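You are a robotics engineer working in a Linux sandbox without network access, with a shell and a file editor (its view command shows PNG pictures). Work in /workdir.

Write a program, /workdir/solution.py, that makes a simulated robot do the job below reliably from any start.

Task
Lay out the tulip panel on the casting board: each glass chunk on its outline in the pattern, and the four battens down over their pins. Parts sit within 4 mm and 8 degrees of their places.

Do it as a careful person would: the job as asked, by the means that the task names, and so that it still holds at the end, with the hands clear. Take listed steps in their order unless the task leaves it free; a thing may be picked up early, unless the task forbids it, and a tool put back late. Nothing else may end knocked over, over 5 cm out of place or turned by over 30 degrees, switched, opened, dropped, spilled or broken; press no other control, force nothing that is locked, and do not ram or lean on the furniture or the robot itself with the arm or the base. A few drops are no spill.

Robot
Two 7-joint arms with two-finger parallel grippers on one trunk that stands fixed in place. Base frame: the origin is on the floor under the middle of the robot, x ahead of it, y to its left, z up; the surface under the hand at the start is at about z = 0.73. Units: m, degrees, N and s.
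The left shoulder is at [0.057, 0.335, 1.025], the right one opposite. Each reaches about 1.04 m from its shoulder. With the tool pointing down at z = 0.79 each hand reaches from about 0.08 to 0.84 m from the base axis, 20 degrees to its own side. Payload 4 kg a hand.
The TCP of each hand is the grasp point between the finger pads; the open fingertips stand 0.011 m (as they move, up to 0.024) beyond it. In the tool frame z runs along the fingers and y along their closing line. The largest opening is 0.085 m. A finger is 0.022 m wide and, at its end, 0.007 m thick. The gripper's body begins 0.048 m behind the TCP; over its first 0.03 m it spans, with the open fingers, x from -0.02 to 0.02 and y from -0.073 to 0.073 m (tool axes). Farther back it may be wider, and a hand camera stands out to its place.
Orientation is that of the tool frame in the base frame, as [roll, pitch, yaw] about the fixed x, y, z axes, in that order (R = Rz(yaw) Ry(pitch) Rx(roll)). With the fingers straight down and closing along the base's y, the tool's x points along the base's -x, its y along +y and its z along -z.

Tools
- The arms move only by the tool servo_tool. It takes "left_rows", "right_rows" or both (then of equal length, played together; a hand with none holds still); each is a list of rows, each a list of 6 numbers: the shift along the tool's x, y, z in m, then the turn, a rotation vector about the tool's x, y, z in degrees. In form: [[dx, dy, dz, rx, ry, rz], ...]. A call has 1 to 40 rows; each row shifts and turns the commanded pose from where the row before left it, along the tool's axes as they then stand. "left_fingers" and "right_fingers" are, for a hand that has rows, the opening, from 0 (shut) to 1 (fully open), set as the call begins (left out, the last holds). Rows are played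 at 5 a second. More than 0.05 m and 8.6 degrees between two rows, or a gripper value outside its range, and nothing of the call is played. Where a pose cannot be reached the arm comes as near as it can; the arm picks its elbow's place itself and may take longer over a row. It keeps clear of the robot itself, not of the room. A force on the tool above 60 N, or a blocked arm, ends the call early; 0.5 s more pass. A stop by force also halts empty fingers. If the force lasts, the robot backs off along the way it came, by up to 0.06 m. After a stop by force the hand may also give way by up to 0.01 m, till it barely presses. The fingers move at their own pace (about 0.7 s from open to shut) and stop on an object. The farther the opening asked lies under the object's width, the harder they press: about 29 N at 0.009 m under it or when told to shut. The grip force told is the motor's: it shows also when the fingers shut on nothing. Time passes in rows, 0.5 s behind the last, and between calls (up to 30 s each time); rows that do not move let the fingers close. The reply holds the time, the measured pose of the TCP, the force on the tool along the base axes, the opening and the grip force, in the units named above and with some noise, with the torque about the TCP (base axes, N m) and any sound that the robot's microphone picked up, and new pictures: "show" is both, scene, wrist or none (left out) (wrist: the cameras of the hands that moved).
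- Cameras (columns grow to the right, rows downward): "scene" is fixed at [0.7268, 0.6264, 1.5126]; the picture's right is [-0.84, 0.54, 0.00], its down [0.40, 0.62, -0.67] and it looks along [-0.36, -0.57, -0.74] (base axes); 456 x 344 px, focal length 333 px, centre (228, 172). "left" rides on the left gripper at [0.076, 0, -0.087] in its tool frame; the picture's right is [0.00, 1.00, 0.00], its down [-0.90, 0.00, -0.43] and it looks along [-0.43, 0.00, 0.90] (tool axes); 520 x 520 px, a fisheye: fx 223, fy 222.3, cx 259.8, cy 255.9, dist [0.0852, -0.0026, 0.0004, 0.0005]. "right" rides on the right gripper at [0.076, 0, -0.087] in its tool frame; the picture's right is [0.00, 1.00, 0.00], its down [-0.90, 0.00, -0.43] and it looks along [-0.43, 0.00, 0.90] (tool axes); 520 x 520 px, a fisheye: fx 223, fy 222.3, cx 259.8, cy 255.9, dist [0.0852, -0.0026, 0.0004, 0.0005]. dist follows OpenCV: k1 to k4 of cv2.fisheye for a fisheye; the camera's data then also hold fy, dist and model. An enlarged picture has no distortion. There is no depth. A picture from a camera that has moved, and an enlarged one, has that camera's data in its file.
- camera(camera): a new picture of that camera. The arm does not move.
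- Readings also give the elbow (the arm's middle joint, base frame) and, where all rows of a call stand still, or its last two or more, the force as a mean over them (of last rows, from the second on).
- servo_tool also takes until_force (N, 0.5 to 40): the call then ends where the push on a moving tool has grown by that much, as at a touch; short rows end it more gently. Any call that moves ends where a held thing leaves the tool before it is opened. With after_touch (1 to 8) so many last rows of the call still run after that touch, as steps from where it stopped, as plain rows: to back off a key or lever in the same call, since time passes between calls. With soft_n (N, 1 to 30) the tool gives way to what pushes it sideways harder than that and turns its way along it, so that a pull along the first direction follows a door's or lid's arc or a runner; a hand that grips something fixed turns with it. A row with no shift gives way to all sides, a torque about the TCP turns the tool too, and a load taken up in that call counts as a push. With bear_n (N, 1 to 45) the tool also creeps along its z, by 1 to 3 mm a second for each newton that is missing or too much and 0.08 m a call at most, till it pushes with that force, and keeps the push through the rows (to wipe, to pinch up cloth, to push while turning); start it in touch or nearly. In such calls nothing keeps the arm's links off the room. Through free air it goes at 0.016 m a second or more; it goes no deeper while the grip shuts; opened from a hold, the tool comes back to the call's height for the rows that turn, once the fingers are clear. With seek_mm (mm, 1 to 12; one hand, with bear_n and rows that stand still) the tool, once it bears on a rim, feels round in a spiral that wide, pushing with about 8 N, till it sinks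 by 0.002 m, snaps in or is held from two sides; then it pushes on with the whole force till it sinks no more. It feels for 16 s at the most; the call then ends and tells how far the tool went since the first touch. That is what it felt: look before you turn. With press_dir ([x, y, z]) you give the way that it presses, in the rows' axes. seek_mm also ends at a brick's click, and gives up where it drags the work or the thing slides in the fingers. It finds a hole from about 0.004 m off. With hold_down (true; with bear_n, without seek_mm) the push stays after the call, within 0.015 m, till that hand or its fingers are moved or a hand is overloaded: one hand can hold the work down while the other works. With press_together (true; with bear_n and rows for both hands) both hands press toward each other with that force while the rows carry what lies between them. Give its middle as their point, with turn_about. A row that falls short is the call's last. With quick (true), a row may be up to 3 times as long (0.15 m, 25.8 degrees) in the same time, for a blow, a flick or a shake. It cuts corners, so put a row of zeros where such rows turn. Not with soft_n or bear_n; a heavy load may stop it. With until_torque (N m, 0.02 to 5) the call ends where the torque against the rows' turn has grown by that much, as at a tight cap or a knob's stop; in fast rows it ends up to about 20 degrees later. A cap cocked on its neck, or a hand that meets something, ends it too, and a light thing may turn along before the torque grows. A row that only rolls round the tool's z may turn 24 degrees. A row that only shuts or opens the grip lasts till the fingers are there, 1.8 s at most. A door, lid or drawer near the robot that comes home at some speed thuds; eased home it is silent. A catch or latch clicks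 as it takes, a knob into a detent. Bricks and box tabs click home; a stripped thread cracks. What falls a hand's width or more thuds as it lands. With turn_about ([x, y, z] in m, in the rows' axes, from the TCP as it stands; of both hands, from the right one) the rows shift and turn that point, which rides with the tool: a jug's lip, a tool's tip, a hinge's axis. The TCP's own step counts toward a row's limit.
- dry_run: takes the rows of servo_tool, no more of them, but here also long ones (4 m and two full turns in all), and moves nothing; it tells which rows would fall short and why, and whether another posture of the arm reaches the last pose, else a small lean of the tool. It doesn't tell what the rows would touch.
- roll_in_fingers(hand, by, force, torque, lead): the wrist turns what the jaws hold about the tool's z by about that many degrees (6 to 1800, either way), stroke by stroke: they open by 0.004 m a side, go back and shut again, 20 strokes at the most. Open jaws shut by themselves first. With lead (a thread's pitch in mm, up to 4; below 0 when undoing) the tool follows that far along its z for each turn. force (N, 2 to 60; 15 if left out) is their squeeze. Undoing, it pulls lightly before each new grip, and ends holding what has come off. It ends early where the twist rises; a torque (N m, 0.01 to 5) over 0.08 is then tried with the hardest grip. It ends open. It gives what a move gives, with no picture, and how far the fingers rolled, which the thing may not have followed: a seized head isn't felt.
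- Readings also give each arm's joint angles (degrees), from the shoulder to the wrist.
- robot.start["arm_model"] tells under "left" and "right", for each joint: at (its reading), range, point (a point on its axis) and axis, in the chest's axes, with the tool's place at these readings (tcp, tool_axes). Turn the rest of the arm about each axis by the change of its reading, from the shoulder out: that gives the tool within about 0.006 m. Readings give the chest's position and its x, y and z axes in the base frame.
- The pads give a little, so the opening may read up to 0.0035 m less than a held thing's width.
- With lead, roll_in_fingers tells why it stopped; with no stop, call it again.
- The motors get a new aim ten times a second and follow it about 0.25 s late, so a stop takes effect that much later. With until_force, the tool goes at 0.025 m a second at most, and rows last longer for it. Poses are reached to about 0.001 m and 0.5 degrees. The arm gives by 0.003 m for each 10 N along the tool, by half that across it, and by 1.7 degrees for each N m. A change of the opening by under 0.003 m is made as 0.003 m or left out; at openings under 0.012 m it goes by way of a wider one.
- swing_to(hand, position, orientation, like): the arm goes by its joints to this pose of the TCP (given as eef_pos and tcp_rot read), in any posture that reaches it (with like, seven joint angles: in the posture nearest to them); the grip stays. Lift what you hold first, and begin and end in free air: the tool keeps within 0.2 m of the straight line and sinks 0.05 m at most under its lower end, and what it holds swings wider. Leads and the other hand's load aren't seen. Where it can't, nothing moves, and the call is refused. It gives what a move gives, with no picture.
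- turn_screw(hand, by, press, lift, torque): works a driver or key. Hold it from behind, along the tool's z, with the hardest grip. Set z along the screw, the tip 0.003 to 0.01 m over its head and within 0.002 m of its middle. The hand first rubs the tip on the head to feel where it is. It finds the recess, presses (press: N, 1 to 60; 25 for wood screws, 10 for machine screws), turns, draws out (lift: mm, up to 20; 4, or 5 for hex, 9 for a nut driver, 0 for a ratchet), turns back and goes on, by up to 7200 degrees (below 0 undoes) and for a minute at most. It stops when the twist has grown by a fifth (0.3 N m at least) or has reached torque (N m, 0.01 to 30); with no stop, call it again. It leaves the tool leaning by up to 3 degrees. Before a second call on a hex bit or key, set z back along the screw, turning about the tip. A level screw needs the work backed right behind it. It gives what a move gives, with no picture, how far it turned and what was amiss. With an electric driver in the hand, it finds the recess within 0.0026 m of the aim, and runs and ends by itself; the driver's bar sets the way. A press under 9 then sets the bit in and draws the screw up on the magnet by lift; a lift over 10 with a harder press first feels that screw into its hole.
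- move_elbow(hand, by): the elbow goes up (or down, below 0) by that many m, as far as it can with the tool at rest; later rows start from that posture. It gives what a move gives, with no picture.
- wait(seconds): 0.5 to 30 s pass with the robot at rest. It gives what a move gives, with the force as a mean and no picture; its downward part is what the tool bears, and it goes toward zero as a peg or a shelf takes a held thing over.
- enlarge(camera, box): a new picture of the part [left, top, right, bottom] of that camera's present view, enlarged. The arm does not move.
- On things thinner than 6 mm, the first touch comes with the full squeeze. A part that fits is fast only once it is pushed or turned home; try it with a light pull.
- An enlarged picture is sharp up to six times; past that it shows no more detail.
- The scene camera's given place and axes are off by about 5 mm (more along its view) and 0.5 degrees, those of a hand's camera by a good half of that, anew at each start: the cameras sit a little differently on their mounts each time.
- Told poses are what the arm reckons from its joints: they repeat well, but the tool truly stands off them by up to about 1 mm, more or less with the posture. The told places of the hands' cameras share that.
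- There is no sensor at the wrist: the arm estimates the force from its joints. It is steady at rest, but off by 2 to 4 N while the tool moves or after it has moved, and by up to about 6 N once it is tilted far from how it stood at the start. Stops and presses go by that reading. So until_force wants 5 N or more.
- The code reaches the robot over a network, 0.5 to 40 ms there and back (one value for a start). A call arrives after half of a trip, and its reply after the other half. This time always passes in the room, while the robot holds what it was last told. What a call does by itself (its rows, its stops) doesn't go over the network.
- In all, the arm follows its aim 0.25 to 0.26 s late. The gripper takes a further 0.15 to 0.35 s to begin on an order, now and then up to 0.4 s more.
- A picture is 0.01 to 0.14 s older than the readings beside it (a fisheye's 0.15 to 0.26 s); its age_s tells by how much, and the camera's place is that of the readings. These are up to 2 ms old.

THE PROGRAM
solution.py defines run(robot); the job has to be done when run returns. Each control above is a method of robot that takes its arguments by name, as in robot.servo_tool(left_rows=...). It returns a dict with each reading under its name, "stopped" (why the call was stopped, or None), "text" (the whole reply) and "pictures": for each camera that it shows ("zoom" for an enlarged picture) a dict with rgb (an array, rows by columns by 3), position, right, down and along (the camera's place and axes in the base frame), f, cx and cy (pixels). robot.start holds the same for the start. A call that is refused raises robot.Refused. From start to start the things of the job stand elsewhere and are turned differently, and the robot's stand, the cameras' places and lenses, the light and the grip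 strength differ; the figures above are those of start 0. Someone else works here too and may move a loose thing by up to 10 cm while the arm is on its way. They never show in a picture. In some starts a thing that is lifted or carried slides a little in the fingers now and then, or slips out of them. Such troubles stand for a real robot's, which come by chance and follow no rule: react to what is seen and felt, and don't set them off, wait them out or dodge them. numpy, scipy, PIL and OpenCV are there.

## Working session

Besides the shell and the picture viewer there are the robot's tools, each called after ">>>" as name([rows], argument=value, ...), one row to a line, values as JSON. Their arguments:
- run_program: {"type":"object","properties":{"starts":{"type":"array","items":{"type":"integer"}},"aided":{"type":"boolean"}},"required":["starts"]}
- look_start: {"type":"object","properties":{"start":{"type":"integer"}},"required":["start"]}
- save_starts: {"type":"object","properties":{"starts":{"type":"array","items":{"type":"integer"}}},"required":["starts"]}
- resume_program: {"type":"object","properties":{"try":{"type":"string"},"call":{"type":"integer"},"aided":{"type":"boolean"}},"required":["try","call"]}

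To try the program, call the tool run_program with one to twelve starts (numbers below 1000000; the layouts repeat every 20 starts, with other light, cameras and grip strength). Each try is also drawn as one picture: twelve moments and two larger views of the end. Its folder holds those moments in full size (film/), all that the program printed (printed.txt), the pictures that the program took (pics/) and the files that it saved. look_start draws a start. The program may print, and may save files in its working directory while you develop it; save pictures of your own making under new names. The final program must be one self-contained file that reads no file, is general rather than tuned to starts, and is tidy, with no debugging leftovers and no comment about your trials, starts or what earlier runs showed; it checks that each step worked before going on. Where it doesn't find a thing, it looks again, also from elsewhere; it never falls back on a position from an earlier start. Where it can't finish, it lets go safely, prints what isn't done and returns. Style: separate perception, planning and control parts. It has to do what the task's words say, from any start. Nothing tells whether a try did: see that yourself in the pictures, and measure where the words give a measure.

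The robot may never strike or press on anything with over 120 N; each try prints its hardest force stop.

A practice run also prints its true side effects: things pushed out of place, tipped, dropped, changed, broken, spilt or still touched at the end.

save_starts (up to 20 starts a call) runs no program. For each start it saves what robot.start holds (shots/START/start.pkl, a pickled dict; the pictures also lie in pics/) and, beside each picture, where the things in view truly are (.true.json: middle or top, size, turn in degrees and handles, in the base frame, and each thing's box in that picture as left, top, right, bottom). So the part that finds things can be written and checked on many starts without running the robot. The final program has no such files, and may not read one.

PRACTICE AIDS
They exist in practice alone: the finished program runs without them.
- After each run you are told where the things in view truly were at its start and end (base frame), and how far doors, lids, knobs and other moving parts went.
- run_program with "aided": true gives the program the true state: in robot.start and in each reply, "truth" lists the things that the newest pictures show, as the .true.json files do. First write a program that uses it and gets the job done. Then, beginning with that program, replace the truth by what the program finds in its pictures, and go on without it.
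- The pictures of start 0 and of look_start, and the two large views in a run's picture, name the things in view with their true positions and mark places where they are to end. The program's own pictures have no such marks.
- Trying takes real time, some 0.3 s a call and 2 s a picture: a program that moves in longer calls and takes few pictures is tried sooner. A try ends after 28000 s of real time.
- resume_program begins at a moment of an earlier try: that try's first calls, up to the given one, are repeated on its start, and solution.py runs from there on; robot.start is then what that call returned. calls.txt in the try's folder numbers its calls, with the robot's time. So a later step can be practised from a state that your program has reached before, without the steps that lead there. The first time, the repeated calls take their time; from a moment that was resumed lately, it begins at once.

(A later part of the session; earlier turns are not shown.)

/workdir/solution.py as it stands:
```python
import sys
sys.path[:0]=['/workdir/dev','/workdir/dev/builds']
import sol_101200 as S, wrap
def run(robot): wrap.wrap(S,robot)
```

```bash
cd /workdir; ls; wc -l src/*.py; cat dev/mk.sh; cat dev/wrap.py; cat dev/odd.sh
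```

```text
dev
pics
runs
shots
solution.py
src
start0
view
  318 src/a_model.py
  177 src/b_view.py
  254 src/c_parts.py
  104 src/c_plate.py
   94 src/c_track.py
  116 src/d_motion.py
  284 src/e_plan.py
  181 src/f_control.py
  341 src/g_job.py
 1869 total
#!/bin/bash
# builds the development solution.py: a frozen copy of the sources plus the logging wrapper
cd /workdir; n=sol_$(date +%H%M%S); mkdir -p dev/builds; cat src/*.py > dev/builds/$n.py; cp dev/builds/$n.py dev/sol.py
cat > solution.py <<E2
import sys
sys.path[:0]=['/workdir/dev','/workdir/dev/builds']
import $n as S, wrap
def run(robot): wrap.wrap(S,robot)
E2
python -c "import sys; sys.path.insert(0,'/workdir/dev'); import sol"
"""Development wrapper: logs what the program does (and the truth in aided runs) to log.txt / views/."""
import os,pickle,time,traceback,copy,sys
import numpy as np, cv2
np.set_printoptions(precision=1,suppress=True,linewidth=200)
def wrap(S,robot,entry=None,HOOK=None):
    cv2.setNumThreads(1)
    os.makedirs('views',exist_ok=True); F=open('log.txt','w',buffering=1); t0=time.time()
    st=dict(n=0,calls=0,truth={},time=0.0,job=None,stack=[])
    def log(*a): print(f"{time.time()-t0:5.0f} r{st['time']:4.0f} c{st['calls']:<3}",*a,file=F)
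    def note_truth(r):
        T=r.get('truth')
        if not T: return
        if isinstance(T,dict): T=[t for v in T.values() for t in v]
        st['now']=T
    note_truth(robot.start); st.setdefault('now',[])
    KIND={k.colour+' glass chunk':k for k in S.CHUNKS}; KIND.update({k.name:k for k in S.BATTENS})
    def bbmid(k,P):
        o=k.solid.outline; mid=(o.min(0)+o.max(0))/2; return S.carry(P,np.array([[*mid,0]]))[0]
    def vs(k,P):
        if P is None: return 'None'
        s=f"at{(P[:3,3]*1000).round().astype(int)} t{np.degrees(np.arccos(np.clip(P[2,2],-1,1))):.0f}"
        ts=[t for t in st['now'] if KIND.get(t['name']) is k]
        if not ts: return s
        t=min(ts,key=lambda t:np.linalg.norm(bbmid(k,P)-t['centre']))
        A=k.nearest_alike(P,S.pose(t['centre'],[0,0,np.radians(t['yaw'])]))
        return s+f"/{t['tilt']} err{(bbmid(k,A)-t['centre'])*1000} y{np.degrees(S.wrapped(S.yaw_of(A)-np.radians(t['yaw']))):.0f}"
    def bvs(B):
        ts=[t for t in st['now'] if t['name']=='casting board']
        s=f"{B[:3,3]*1000} y{np.degrees(S.yaw_of(B)):.2f}"
        return s+(f" err{(B[:2,3]-ts[0]['centre'][:2])*1000}" if ts else '')
    class R:
        Refused=robot.Refused; start=robot.start
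        def __getattr__(self,name):
            def call(**kw):
                st['calls']+=1; r=getattr(robot,name)(**kw); note_truth(r); st['time']=r.get('time',st['time']); st['last']=r
                if r.get('stopped') and ('as much as was asked' not in r['stopped'] or st['stack'][-1:]!=['lower']): log('  STOP',st['stack'][-1:],r['stopped'][:230])
                snd=[l for l in r.get('text','').split('\n') if 'sound' in l or 'heard' in l]
                if snd: log('  SOUND',snd)
                return r
            return call
    def patch(cls,name,after=None,before=None):
        f=getattr(cls,name)
        def g(*a,**k):
            b=before(*a,**k) if before else None
            st['stack'].append(name)
            try: r=f(*a,**k)
            except S.Trouble as e:
                if not getattr(e,'logged',0): log('  TROUBLE',name,e); e.logged=1
                raise
            finally: st['stack'].pop()
            if after: after(r,b,*a,**k)
            return r
        setattr(cls,name,g)
    def looked(v,b,job,hand,*a):
        st['n']+=1; v.number=st['n']; st['job']=job; w=copy.copy(v); w.cache={}; w.camera=dict(mount=v.camera.mount,white=v.camera.white); w.hand=w.load=None
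        d=dict(w.__dict__); d['rgb']=cv2.imencode('.png',v.rgb)[1]
        pickle.dump(dict(view=d,tool=hand.tool,width=hand.width,hand=hand.name,stack=list(st['stack']),truth=st['now'],board=job.bench.board,parts=[(p.kind.name,p.lies if p.is_there else None) for p in job.bench.parts],
            load=hand.part and (hand.part.kind.name,hand.grip.hold),current=st.get('cur')),open(f"views/{st['n']:03}.pkl",'wb'))
    patch(S.Job,'look',looked)
    nums=lambda V:'v'+','.join(str(getattr(v,'number','?')) for v in V)
    ag=S.agreement
    def agreement(*a,**k): st['ag']=r=ag(*a,**k); return r
    S.agreement=agreement
    def home(B,p): return ' home %.1f %.1f'%min((d*1000,np.degrees(a)) for d,a in [p.kind.apart(p.lies,B.board@pl) for pl in p.kind.places]) if S.is_over(B.board,p.centre) else ''
    def taken(r,b,B,p,score,lies):
        was,old=b; how=st['stack'][-1]; moved=old is not None and p.is_there and not p.kind.is_near(old,p.lies,0.0015,0.05)
        if how=='locate' and (p.is_there or was or 'measure' in st['stack'] or score>0.25) or how=='revise' and (moved or score<0.45):
            log('  find' if how=='locate' else '  revise',p.kind.name,st['nums'],f'{score:.2f}',vs(p.kind,lies)+(home(B,p) if p.is_there else ' MISSING'),('moved '+str((p.lies-old)[:3,3]*1000)) if moved else '')
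    patch(S.Bench,'_take',taken,lambda B,p,*a:(p.is_there,p.lies))
    patch(S.Bench,'locate',None,lambda B,p,V,*a:st.update(nums=nums(V)))
    patch(S.Bench,'revise',None,lambda B,V,*a,**k:st.update(nums=nums(V)))
    patch(S.Bench,'shows_unmoved',lambda r,b,B,p,v:r or log('  NOT still there',nums([v]),f"{st['ag']:.2f}"))
    patch(S.Bench,'shows_board_unmoved',lambda r,b,B,v:r or log('  board NOT unmoved',nums([v])))
    patch(S.Job,'take_bearing',lambda r,b,J,h,V,*a,**k:log('  board' if r else '  NO board',h.name[0],nums(V),bvs(J.bench.board)))
    patch(S,'slide_in_hand',lambda r,b,k,v:log('  slide',nums([v]),r*1000,f"{st['ag']:.2f}"))
    ls=S.least_squares
    def least_squares(*a,**k): r=ls(*a,**k); st['res']=np.abs(r.fun).max(); return r
    S.least_squares=least_squares
    patch(S.Job,'calibrate',lambda r,b,J,h:log('calibrated',h.name,f"res{st['res']:.1f}",h.camera.mount[:3,3]*1000,np.degrees(S.rotvec_of(h.camera.mount)).round(2).tolist(),bvs(J.bench.board)))
    patch(S.Job,'find_board',lambda r,b,J,h:log('FOUND board',bvs(J.bench.board)))
    def start_lay(J,p): st['cur']=p.kind.name; log('LAY' if p.is_there else 'SEEK',p.kind.name,p.tries+1)
    patch(S.Job,'attend_to',None,start_lay)
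    for n in ('survey','search','inspect','hand_over','put_aside','look_over_board'): patch(S.Job,n,None,lambda J,*a,n=n:log(' ',n,*[x for x in a if isinstance(x,np.ndarray)]))
    for n in ('study','measure','pick','put_home','empty_hands','plan'): patch(S.Job,n)
    def lean(T): return round(np.degrees(np.arccos(-T[2,2].clip(-1,1))))
    def gd(k,g,at):
        tip=S.carry(g.hold,S.UP[None]*S.tip_reach(g.width))[0]
        return f'{g.hand[0]} lean{lean(at@g.hold)} spare{(g.opening-g.width)*500:.1f} tip{(tip*1000).round().astype(int)}'
    patch(S.Planner,'move',lambda m,b,P,lies,goals:log('  move',m and gd(P.kind,m.take,lies)+' > '+gd(P.kind,m.put,m.goal)))
    patch(S.Hand,'take',lambda r,b,h,p,g,lies:log('  took',f'w{(h.width-g.width)*1000:.1f}',(S.inverse(lies@g.hold)@h.tool)[:3,3]*1000,np.array(st['last'][h.name+'_ft_force'])))
    patch(S.Hand,'lower',lambda r,b,h,goal,*a:log('  lowered',(h.tool-goal@h.grip.hold)[:3,3]*1000,np.degrees(S.rotvec_of(h.tool@S.inverse(goal@h.grip.hold))),'F',np.array(st['last'][h.name+'_ft_force']),bool(st['last']['stopped'])))
    patch(S.Hand,'seek',lambda r,b,h:log('  sought',(h.tool-b)[:3,3]*1000,st['last']['text'][-200:].replace('\n',' ')),lambda h:h.tool)
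    patch(S.Hand,'travel')
    def sw(h,goal):
        log('  swing',h.name[0],'LOAD' if h.part else '',st['stack'][-2:-1],np.degrees(h.joints).round().astype(int),'to',(goal[:3,3]*1000).round().astype(int),round(np.degrees(S.heading_and_lean(goal)[0])),'from',(h.tool[:3,3]*1000).round().astype(int),round(np.degrees(h.heading)))
    patch(S.Hand,'_swing_towards',None,sw)
    def final(r,b,J): log('FINAL',*[p.kind.name[:3]+(home(J.bench,p)[5:] if p.is_there else ' missing') for p in J.bench.parts])
    patch(S.Job,'withdraw',final)
    if HOOK: HOOK(S,patch,log,st)
    try: (entry or S.run)(R())
    except Exception: log(traceback.format_exc()); raise
    finally: log('END')
#!/bin/bash
# only the unusual lines of a run's log
for r in "$@"; do echo "== $r"; python - "$(ls -d /workdir/runs/$r* | head -1)" <<'P'
import sys,re
L=open(sys.argv[1]+'/log.txt').read().split('\n'); cur=''; shown=''
for l in L:
    odd=any(k in l for k in('TROUBLE','STOP','SOUND','NOT ','NO ','MISSING','SEEK','search','sought','FOUND','put_aside','hand_over','Traceback','Error','FINAL','move None','revise'))
    m=re.search(r'(LAY .*) (\d+)$',l)
    if m: cur=m[1]; odd=int(m[2])>1
    m=re.search(r'find .* v[\d,]+ (-?\d\.\d\d) .*?(?:err\[([^\]]*)\].*?)?(?:home (\S+) (\S+).*)?$',l)
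    if m:
        e=[abs(float(x)) for x in m[2].split()] if m[2] else [0]
        odd|=float(m[1])<0.5 or max(e)>2 or bool(m[3] and (float(m[3])>2 or float(m[4])>3))
    m=re.search(r'res(\d+\.\d)',l); odd|=bool(m and float(m[1])>3.5)
    m=re.search(r'lowered \[([^\]]*)\]',l); odd|=bool(m and max(abs(float(x)) for x in m[1].split())>1.8)
    m=re.search(r'slide v\d+ \[([^\]]*)\] (\S+)',l); odd|=bool(m and (abs(float(m[1].split()[0]))>1 or float(m[2])<0.45))
    if odd: print(re.sub(r' +',' ',l[6:])[:(260 if 'FINAL' in l else 150)], ('<'+cur[4:]+'>') if cur!=shown and 'LAY' not in l else ''); shown=cur
print('swings',sum('swing' in l for l in L),'real',L[-2][:5])
P
done
```

```bash
cd /workdir; cat src/a_model.py src/b_view.py
```

```text
"""Lay out the tulip panel: ten glass chunks on their outlines, then four battens over their pins.

The file has five parts: the shapes of the job, perception, planning, control, and the job itself.
Lengths are in metres and angles in radians unless a name says otherwise. A pose is a 4 x 4 matrix;
most helpers also take stacks of poses or points.
"""
from contextlib import contextmanager
from dataclasses import dataclass, field, replace
from functools import cache, partial
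from itertools import accumulate, permutations, product
from typing import NamedTuple

import cv2
import numpy as np
from scipy.optimize import least_squares
from scipy.spatial.transform import Rotation

MM = 0.001
DEG = np.pi / 180
UP = np.array([0.0, 0.0, 1.0])
HANDS = ("left", "right")


# ======================================================================================
# Shapes: poses, convex solids, the panel, its parts and the gripper
# ======================================================================================

def pose(position=(0, 0, 0), rotvec=(0, 0, 0)):
    """The pose, or stack of poses, with this origin and rotation vector."""
    position, rotvec = np.broadcast_arrays(np.asarray(position, float), np.asarray(rotvec, float))
    out = np.zeros(position.shape[:-1] + (4, 4))
    turn = Rotation.from_rotvec(rotvec.reshape(-1, 3).copy()).as_matrix()
    out[..., :3, :3] = turn.reshape(position.shape + (3,))
    out[..., :3, 3] = position
    out[..., 3, 3] = 1
    return out


def frame(origin, x_axis, y_axis):
    """The pose whose x and y axes point (as nearly as they can) the given ways."""
    x_axis = unit(np.asarray(x_axis, float))
    z_axis = unit(np.cross(x_axis, y_axis))
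    out = pose(origin)
    out[:3, :3] = np.column_stack([x_axis, np.cross(z_axis, x_axis), z_axis])
    return out


def inverse(poses):
    out = np.array(poses)
    out[..., :3, :3] = np.swapaxes(poses[..., :3, :3], -1, -2)
    out[..., :3, 3:] = -out[..., :3, :3] @ poses[..., :3, 3:]
    return out


def carry(poses, points):
    """Points (n, 3) given in a frame, or in each of a stack of frames, in the outer frame."""
    return points @ np.swapaxes(poses[..., :3, :3], -1, -2) + poses[..., None, :3, 3]


def shifted(poses, offset):
    """The poses moved by an offset along the outer frame's axes."""
    out = np.array(poses)
    out[..., :3, 3] += offset
    return out


def turned(poses, rotvec):
    """The poses turned where they stand, about the outer frame's axes."""
    out = pose(rotvec=rotvec) @ poses
    out[..., :3, 3] = poses[..., :3, 3]
    return out


def rotvec_of(poses):
    turn = poses[..., :3, :3]
    return Rotation.from_matrix(turn.reshape(-1, 3, 3)).as_rotvec().reshape(turn.shape[:-1])


def angle_between(a, b):
    return np.linalg.norm(rotvec_of(inverse(a) @ b), axis=-1)


def yaw_of(poses):
    return np.arctan2(poses[..., 1, 0], poses[..., 0, 0])


def unit(vectors):
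    return vectors / np.maximum(np.linalg.norm(vectors, axis=-1, keepdims=True), 1e-12)


def wrapped(angle):
    return (angle + np.pi) % (2 * np.pi) - np.pi


def at_height(points, z):
    return np.column_stack([points, np.full(len(points), z)])


def rectangle(length, width):
    return np.array([(-1, -1), (1, -1), (1, 1), (-1, 1)]) * (length / 2, width / 2)


def along_polygon(corners, spacing, trim=0.0):
    """Evenly spaced points on an anticlockwise polygon's sides, with the outward normals."""
    points, normals = [], []
    for a, b in zip(corners, np.roll(corners, -1, 0)):
        length = np.linalg.norm(b - a)
        way = (b - a) / length
        count = max(2, int((length - 2 * trim) / spacing) + 1)
        points.append(a + np.linspace(trim, length - trim, count)[:, None] * way)
        normals.append(np.tile([way[1], -way[0]], (count, 1)))
    return np.vstack(points), np.vstack(normals)


class Prism:
    """A convex solid: an anticlockwise polygon drawn out along z from `low` to `high`.

    A `chamfer` (height, smaller polygon) takes off the top edges. The faces are numbered:
    bottom, top, sides, chamfers.
    """

    def __init__(self, outline, low, high, chamfer=None):
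        self.outline = outline = np.asarray(outline, float)
        rings = [at_height(outline, low), at_height(outline, high)]
        if chamfer is not None:
            rings[1:] = at_height(outline, high - chamfer[0]), at_height(chamfer[1], high)
        n = len(outline)
        self.corners = np.vstack(rings)
        self.normals = np.vstack([-UP, UP, *(unit(np.cross(np.roll(lower, -1, 0) - lower, upper - lower))
                                            for lower, upper in zip(rings, rings[1:]))])
        self.offsets = (self.corners @ self.normals.T).max(0)
        edges = []  # Each as (corner, corner, face, face).
        for ring, i in product(range(len(rings)), range(n)):
            here, after, is_last = ring * n + i, ring * n + (i + 1) % n, ring == len(rings) - 1
            edges.append((here, after, 2 + here - n if ring else 0, 1 if is_last else 2 + here))
            if not is_last:
                edges.append((after, after + n, 2 + here, 2 + after))
        self.edges = np.array(edges)
        # Planes that touch the edges keep distances from shrinking round sharp corners.
        bevels = unit(self.normals[self.edges[:, 2]] + self.normals[self.edges[:, 3]])
        self._planes = np.vstack([self.normals, bevels])
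        self._reach = (self.corners @ self._planes.T).max(0)

    def distance(self, points):
        """How far the hull of the points (n, 3) lies outside; never more than the true gap."""
        return ((points @ self._planes.T).min(-2) - self._reach).max(-1)

    def edge_points(self, spacing):
        ends = self.corners[self.edges[:, :2]]
        return np.vstack([np.linspace(a, b, int(np.linalg.norm(b - a) / spacing) + 2)
                          for a, b in ends])

    def hides(self, eye, points, margin):
        """Which of the points lie behind or in the solid, grown by `margin`, seen from `eye`."""
        start = self._planes @ eye - self._reach - margin
        rate = (points - eye) @ self._planes.T
        crossing = -start / np.where(np.abs(rate) < 1e-12, 1e-12, rate)
        enters = np.where(rate < 0, crossing, 0).max(-1)
        leaves = np.where(rate >= 0, crossing, 1).min(-1)
        return enters < leaves


def box(*ranges_mm):
    (x0, x1), (y0, y1), heights = np.array(ranges_mm) * MM
    return Prism([(x0, y0), (x1, y0), (x1, y1), (x0, y1)], *heights)


def gap(these, those):
    """The least distance between two lists of (solid, pose); the poses may be stacks."""
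    least = 1.0
    for (a, a_lies), (b, b_lies) in product(these, those):
        b_in_a = inverse(a_lies) @ b_lies
        least = np.minimum(least, np.maximum(a.distance(carry(b_in_a, b.corners)),
                                             b.distance(carry(inverse(b_in_a), a.corners))))
    return least


def lowest(pieces):
    """The height of the lowest corner in a list of (solid, pose); the poses may be stacks."""
    return np.min([carry(lies, solid.corners)[..., 2].min(-1) for solid, lies in pieces], axis=0)


# The panel. The board's frame has its origin in the middle of the top face and the tulip upright
# along y. The outlines are in millimetres, in an order that leaves the fingers room beside each.
OUTLINES = {
    "blue": [(-102, 14), (-72, 32), (-72, 78), (-102, 78)],
    "pink": [(-31, 12), (-31, 48), (-57, 78), (-57, 24)],
    "orange": [(31, 12), (57, 24), (57, 78), (31, 48)],
    "red": [(-16, 12), (16, 12), (16, 60), (0, 78), (-16, 60)],
    "yellow": [(88 + 17.5 * np.cos(a), 60 + 17.5 * np.sin(a))
               for a in np.arange(22.5, 360, 45) * DEG],
    "cream": [(-10, -78), (10, -62), (10, -3), (-10, -3)],
    "green": [(-25, -48), (-25, -18), (-70, 0), (-98, -2), (-80, -26)],
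    "teal": [(25, -48), (76, -24), (92, 12), (66, 2), (25, -18)],
    "brown": [(-102, -78), (-28, -78), (-44, -55), (-102, -55)],
    "purple": [(28, -78), (102, -78), (102, -49), (54, -49)],
}
TABLE_Z = 0.73
TRAY_HEIGHT = 10 * MM
BOARD_HEIGHT, BOARD_BEVEL = 18 * MM, 0.75 * MM
BOARD = Prism(rectangle(288 * MM, 236 * MM), -BOARD_HEIGHT, 0)
PIN_HEIGHT = 16 * MM
PIN = Prism(rectangle(6 * MM, 6 * MM), 0, PIN_HEIGHT)
GLASS_HEIGHT, CHAMFER, TOP_SCALE = 22 * MM, 3 * MM, 0.88
MARK_SPACING = 3 * MM
BATTEN_WIDTH, BATTEN_HEIGHT, HOLE_RADIUS = 20 * MM, 24 * MM, 3.75 * MM


class Kind:
    """A sort of part. Its frame sits at its centre of mass, with z up as it lies on the board."""

    def __init__(self, name, colour, solid, places, symmetries=(), holes=()):
        self.name, self.colour, self.solid = name, colour, solid
        self.height = height = solid.offsets[:2].sum()
        self.places = [shifted(place, UP * height / 2) for place in places]
        self.symmetries = pose(rotvec=[(0, 0, 0), *symmetries])
        self.holes = np.array(holes, float).reshape(-1, 3)
        self.is_batten = len(holes) > 0
        self.radius = np.linalg.norm(self.solid.corners, axis=1).max()
        sides = np.roll(solid.outline, -1, 0) - solid.outline
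        self.lengthwise = unit(np.r_[max(sides, key=np.linalg.norm), 0])
        self.rests, self.marks = self._rests(), self._marks()

    def _rests(self):
        """The different ways in which the part can lie on a level floor at z = 0."""
        rests = []
        for normal, height in zip(self.solid.normals, self.solid.offsets):
            side = np.cross(normal, (1, 0.1, 0.01))
            rest = shifted(inverse(frame((0, 0, 0), side, np.cross(side, normal))), UP * height)
            stable = self.solid.distance(normal[None] * height) < 1e-6
            known = any((rest @ self.symmetries)[:, 2, :3].dot(other[2, :3]).max() > 0.999
                        for other in rests)
            if stable and height < 22 * MM and not known:
                rests.append(rest)
        return rests

    def _marks(self):
        """Points on the edges and round the holes, with the edge's way and its two faces at each.

        Seen from outside, the first face lies to the right of the way.
        """
        marks = []
        for a, b, *faces in self.solid.edges:
            a, b = self.solid.corners[[a, b]]
            count = min(round(np.linalg.norm(b - a) / MARK_SPACING), 24)
            way = unit(np.cross(*self.solid.normals[faces[::-1]]))
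            marks += [(a + (i + 0.5) / count * (b - a), way, faces) for i in range(count)]
        for hole, face, angle in product(self.holes, (0, 1), np.arange(12) * 30 * DEG):
            spoke = np.array([np.cos(angle), np.sin(angle), 0])
            marks.append((hole + spoke * HOLE_RADIUS + self.solid.normals[face] * self.height / 2,
                          np.cross(self.solid.normals[face], spoke), (face, face)))
        return [np.array(column) for column in zip(*marks)]

    def nearest_alike(self, lies, other):
        """Of the poses that look the same as `lies`, the one turned most like `other`."""
        alike = lies @ self.symmetries
        return alike[np.argmin(angle_between(alike, other))]

    def apart(self, a, b):
        """The distance and the angle between two poses of the part."""
        return np.linalg.norm(a[:3, 3] - b[:3, 3]), angle_between(self.nearest_alike(a, b), b)

    def is_near(self, a, b, distance, angle):
        return bool((np.array(self.apart(a, b)) < (distance, angle)).all())

    def tilt(self, lies):
        return np.arccos(np.clip((lies @ self.symmetries)[:, 2, 2].max(), -1, 1))


def glass_kind(colour):
    outline = np.array(OUTLINES[colour], float)
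    moments = cv2.moments(outline.astype(np.float32))
    centre = np.array([moments["m10"], moments["m01"]]) / moments["m00"]
    symmetries = [UP * a * DEG for a in range(45, 360, 45)] if colour == "yellow" else []
    outline = (outline - centre) * MM
    solid = Prism(outline, -GLASS_HEIGHT / 2, GLASS_HEIGHT / 2, (CHAMFER, outline * TOP_SCALE))
    return Kind(colour + " chunk", colour, solid, [pose([*centre * MM, 0])], symmetries)


def batten_kind(name, length, hole, middle, yaw):
    places = [pose(side * np.array([*middle, 0]), UP * yaw) for side in (1, -1)]
    solid = Prism(rectangle(length, BATTEN_WIDTH), -BATTEN_HEIGHT / 2, BATTEN_HEIGHT / 2)
    return Kind(name, "wood", solid, places, np.eye(3) * np.pi, [(-hole, 0, 0), (hole, 0, 0)])


CHUNKS = [glass_kind(colour) for colour in OUTLINES]
BATTENS = [batten_kind("short batten", 172 * MM, 55 * MM, (122 * MM, 0), np.pi / 2),
           batten_kind("long batten", 264 * MM, 100 * MM, (0, 97 * MM), 0)]
PIN_FEET = np.vstack([carry(place, kind.holes) * (1, 1, 0)
                      for kind in BATTENS for place in kind.places])


def pins(board):
    return [(PIN, board @ pose(foot)) for foot in PIN_FEET]


# The gripper. A finger's frame sits on the inner edge of its tip; the rest is in the tool frame.
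FULL_OPENING = 85.3 * MM
PAD_WIDTH, PAD_LENGTH = 22 * MM, 37 * MM
FINGER = [box((-11, 11), (0, 7.5), (-38, 0)), box((-8, 8), (7, 13.2), (-40, -5.8)),
          box((-15, 15), (0, 22), (-46, -39)), box((-19, 19), (-2, 38), (-74, -44))]
PALM = box((-20, 20), (-73, 73), (-100, -48))
WRIST = [box((-55, 38), (-40, 40), (-145, -82)), box((38, 101), (-18, 18), (-125, -80)),
         box((-46, 88), (-50, 50), (-180, -140)), box((-46, 46), (-46, 46), (-330, -180))]
CAMERA_ON_TOOL = frame((0.076, 0, -0.087), (0, 1, 0), (-0.902, 0, -0.431))


def tip_reach(opening):
    """How far the fingertips stand beyond the TCP: they swing on links."""
    link = 57.2 * MM
    return 24 * MM - link * (1 - np.sqrt(1 - (opening / 2 / link - 0.092) ** 2))


def gripper(tools, openings, rest=(PALM, *WRIST)):
    """The hand as a list of (solid, pose), for one tool pose and opening or for stacks of them."""
    finger = pose(np.stack([0 * openings, openings / 2, tip_reach(openings)], -1))
    fingers = [tools @ finger, tools @ pose(rotvec=UP * np.pi) @ finger]
    return [*product(FINGER, fingers), *((solid, tools) for solid in rest)]


# ======================================================================================
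# Perception
# ======================================================================================

class View:
    """One picture, with its lens, its camera's place, and the solids of its hand and of its load."""

    def __init__(self, picture, camera, hand=(), load=()):
        self.rgb = picture["rgb"]
        self.focal = np.array([picture["f"], picture.get("fy", picture["f"])])
        self.bend = picture["dist"] if picture.get("model") == "fisheye" else None
        # The fisheye's centre is counted from the picture's corner, not from its first pixel.
        self.centre = np.array([picture["cx"], picture["cy"]]) - (0 if self.bend is None else 0.5)
        self.told = frame(picture["position"], picture["right"], picture["down"])
        self.camera, self.hand, self.load = camera, hand, load
        self.board = pose()  # Where the print lies, whose colours must not be taken for glass.
        self.cache = {}

    @property
    def pose(self):
        return self.told @ self.camera.mount

    @property
    def eye(self):
        return self.pose[:3, 3]

    def project(self, points):
        own = (points - self.eye) @ self.pose[:3, :3]
        if self.bend is None:
            return own[..., :2] / np.maximum(own[..., 2:], 1e-3) * self.focal + self.centre
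        off = np.maximum(np.linalg.norm(own[..., :2], axis=-1, keepdims=True), 1e-9)
        angle = np.arctan2(off, own[..., 2:])
        angle *= 1 + angle ** 2 * np.polyval(self.bend[::-1], angle ** 2)
        return own[..., :2] / off * angle * self.focal + self.centre

    def on_level(self, points, z):
        """Where the lines of sight to the points meet the height z."""
        rays = points - self.eye
        return self.eye + rays * (z - self.eye[2]) / np.minimum(rays[..., 2:], -1e-3)

    def pixel_size(self, point):
        return np.linalg.norm(point - self.eye) / self.focal[0]

    def shadow(self, points):
        """The mask of the convex hull of the points, as seen in this picture."""
        mask = np.zeros(self.rgb.shape[:2], np.uint8)
        pixels = np.clip(self.project(points), -2000, 2000)
        cv2.fillConvexPoly(mask, cv2.convexHull(np.round(pixels).astype(np.int32)), 1)
        return mask

    @property
    def clear(self):
        """1 where the picture shows the room; 0 on the hand itself and outside the lens's circle."""
        if "clear" not in self.cache:
            blocked = np.zeros(self.rgb.shape[:2], np.uint8)
            for solid, lies in self.hand:
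                blocked |= self.shadow(carry(lies, solid.edge_points(10 * MM)))
            rim = 2 * round(self.focal[0] / 150) + 1
            blocked = cv2.dilate(blocked, np.ones((rim, rim), np.uint8))
            if self.bend is not None:
                rows, columns = np.indices(blocked.shape)
                blocked |= np.hypot(columns - self.centre[0], rows - self.centre[1]) > 252
            self.cache["clear"] = 1 - blocked.astype(np.float32)
        return self.cache["clear"]

    def shows(self, points, covers=()):
        """Which of the points are in sight, and not behind the covers: (solid, pose) pairs."""
        shown = sample(self.clear, self.project(points)) > 0.99
        for solid, lies in covers:
            own = carry(inverse(lies), np.vstack([self.eye, points]))
            shown &= ~solid.hides(own[0], own[1:], 2 * MM)
        return shown


@dataclass
class Camera:
    """What is learnt about a camera: how far it sits off its told place, and its white."""
    mount: np.ndarray = field(default_factory=pose)
    white: np.ndarray = field(default_factory=lambda: np.ones(3))


def sample(image, pixels):
    """The image's values at sub-pixel places; zero outside it."""
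    shape = pixels.shape[:-1] + image.shape[2:]
    if pixels.size == 0:
        return np.zeros(shape, image.dtype)
    grid = pixels.reshape(-1, pixels.shape[-2] if pixels.ndim > 2 else 1, 2).astype(np.float32)
    return cv2.remap(image, grid, None, cv2.INTER_LINEAR).reshape(shape)


def level_grid(low, high, step, z):
    """The middles of the cells of a level map, as (rows along y, columns along x, 3)."""
    x, y = np.meshgrid(np.arange(low[0], high[0], step), np.arange(low[1], high[1], step))
    return np.dstack([x, y, np.full_like(x, z)])


# ---- Fitting poses to edges -----------------------------------------------------------

LINE_WIDTH = 1.8 * MM
FREE, UNTILTED = np.array([(1, 1, 1, 1, 1, 1), (1, 1, 1, 0, 0, 1)])
LEVEL, SLIDING = np.array([(1, 1, 0, 0, 0, 1), (1, 0, 1, 0, 0, 0)])
ROUGH, FINE = np.array([10, 6]) * MM, np.array([5, 3, 2]) * MM


class Edges(NamedTuple):
    """Where a view should show edges, and what was found there."""
    spots: np.ndarray
    across: np.ndarray  # The outward way, square to the edge and to the line of sight.
    trust: np.ndarray  # How well an edge can be expected to show, from 0 to 1.
    offset: np.ndarray  # How far across it was found.
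    plain: np.ndarray  # How plainly, from 0 to 1.

    def hits(self, slack):
        """How well each edge lies at its spot, allowing for the view as a whole being a little off."""
        pull = self.across.T * self.trust * self.plain
        shift = np.linalg.solve(pull @ self.across + np.eye(3), pull @ self.offset)
        misses = self.offset - self.across @ unit(shift) * min(np.linalg.norm(shift), 1.2 * MM)
        return self.trust * self.plain * np.exp(-(misses / slack) ** 2)


def find_edges(view, spots, across, trust, reach, shade, dark_line=False):
    """Look across each spot for a drop in `shade`, a function of pixels, or for a dark line."""
    if len(spots) == 0:
        return Edges(spots, across, trust, trust, trust)
    step = max(0.6 * view.pixel_size(spots.mean(0)), reach / 12)
    side = max(2, round(LINE_WIDTH / step)) if dark_line else 2
    count = int(reach / step) + side + 3
    offsets = np.arange(-count, count + 1) * step
    pixels = view.project(spots[:, None] + offsets[:, None] * across[:, None])
    profile = cv2.GaussianBlur(shade(pixels), (7, 1), 1.1)
    inner, middle, outer = profile[:, :-2 * side], profile[:, side:-side], profile[:, 2 * side:]
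    response = np.minimum(inner, outer) - middle if dark_line else inner - outer
    before, peak, after = response[:, :-2], response[:, 1:-1], response[:, 2:]
    offsets = offsets[side + 1:-side - 1]
    nearness = np.maximum(1 - 0.4 * (offsets / reach) ** 2, 0)
    height = np.tanh(peak) * (peak >= np.maximum(before, after)) * nearness
    best = np.arange(len(spots)), height.argmax(1)
    bend = np.minimum(before - 2 * peak + after, -1e-9)[best]
    offset = offsets[best[1]] + step * np.clip((before - after)[best] / (2 * bend), -1, 1)
    is_clear = view.shows(spots + (offset + 4 * step)[:, None] * across)
    return Edges(spots, across, trust, offset, np.clip(height[best] / 0.7, 0, 1) ** 2 * is_clear)


def fit_pose(edges_of, lies, size, views, reaches, freedom, axes=np.eye(3)):
    """Move a thing till its edges lie on those in the pictures, looked for within each reach.

    `freedom` marks the shifts and turns, along the columns of `axes`, that are allowed. Besides,
    blur may swell or shrink the shape, and each view as a whole may be off by a little.
    """
    basis = np.kron(np.eye(2), axes) * freedom * np.repeat([1, 1 / size], 3)
    for reach in reaches:
        rows, offsets, weights = [], [], []
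        for view, which in zip(views, np.eye(len(views))):
            spots, across, trust, offset, plain = edges_of(lies, view, reach)
            motion = np.hstack([across, np.cross(spots - lies[:3, 3], across)]) @ basis
            rows.append(np.column_stack([motion, trust, np.kron(which, across)]))
            offsets.append(offset)
            weights.append(plain * trust * MM / max(view.pixel_size(lies[:3, 3]), 0.4 * MM))
        rows, offsets, weights = np.vstack(rows), np.hstack(offsets), np.hstack(weights)
        firmness = weights.sum() * (1 if reach > 3 * MM else 0.05) + 1
        damping = np.diag([0.05] * 6 + [firmness] * (rows.shape[1] - 6))
        change = np.zeros(rows.shape[1])
        for tolerance in reach * np.array([1, 0.5, 0.35, 0.25]):
            pull = rows.T * weights / (1 + ((rows @ change - offsets) / tolerance) ** 2)
            change = np.linalg.solve(pull @ rows + damping, pull @ offsets)
        change = basis @ change[:6]
        lies = turned(shifted(lies, change[:3]), change[3:])
    return lies


def checked_edges(edges_of, lies, view):
    """The edges found close to where they should be, and how well each lies there."""
    slack = 0.3 * MM + 1.2 * view.pixel_size(lies[:3, 3])
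    edges = edges_of(lies, view, min(1.2 * MM + 1.5 * slack, FINE[0]))
    return edges, edges.hits(slack)
```

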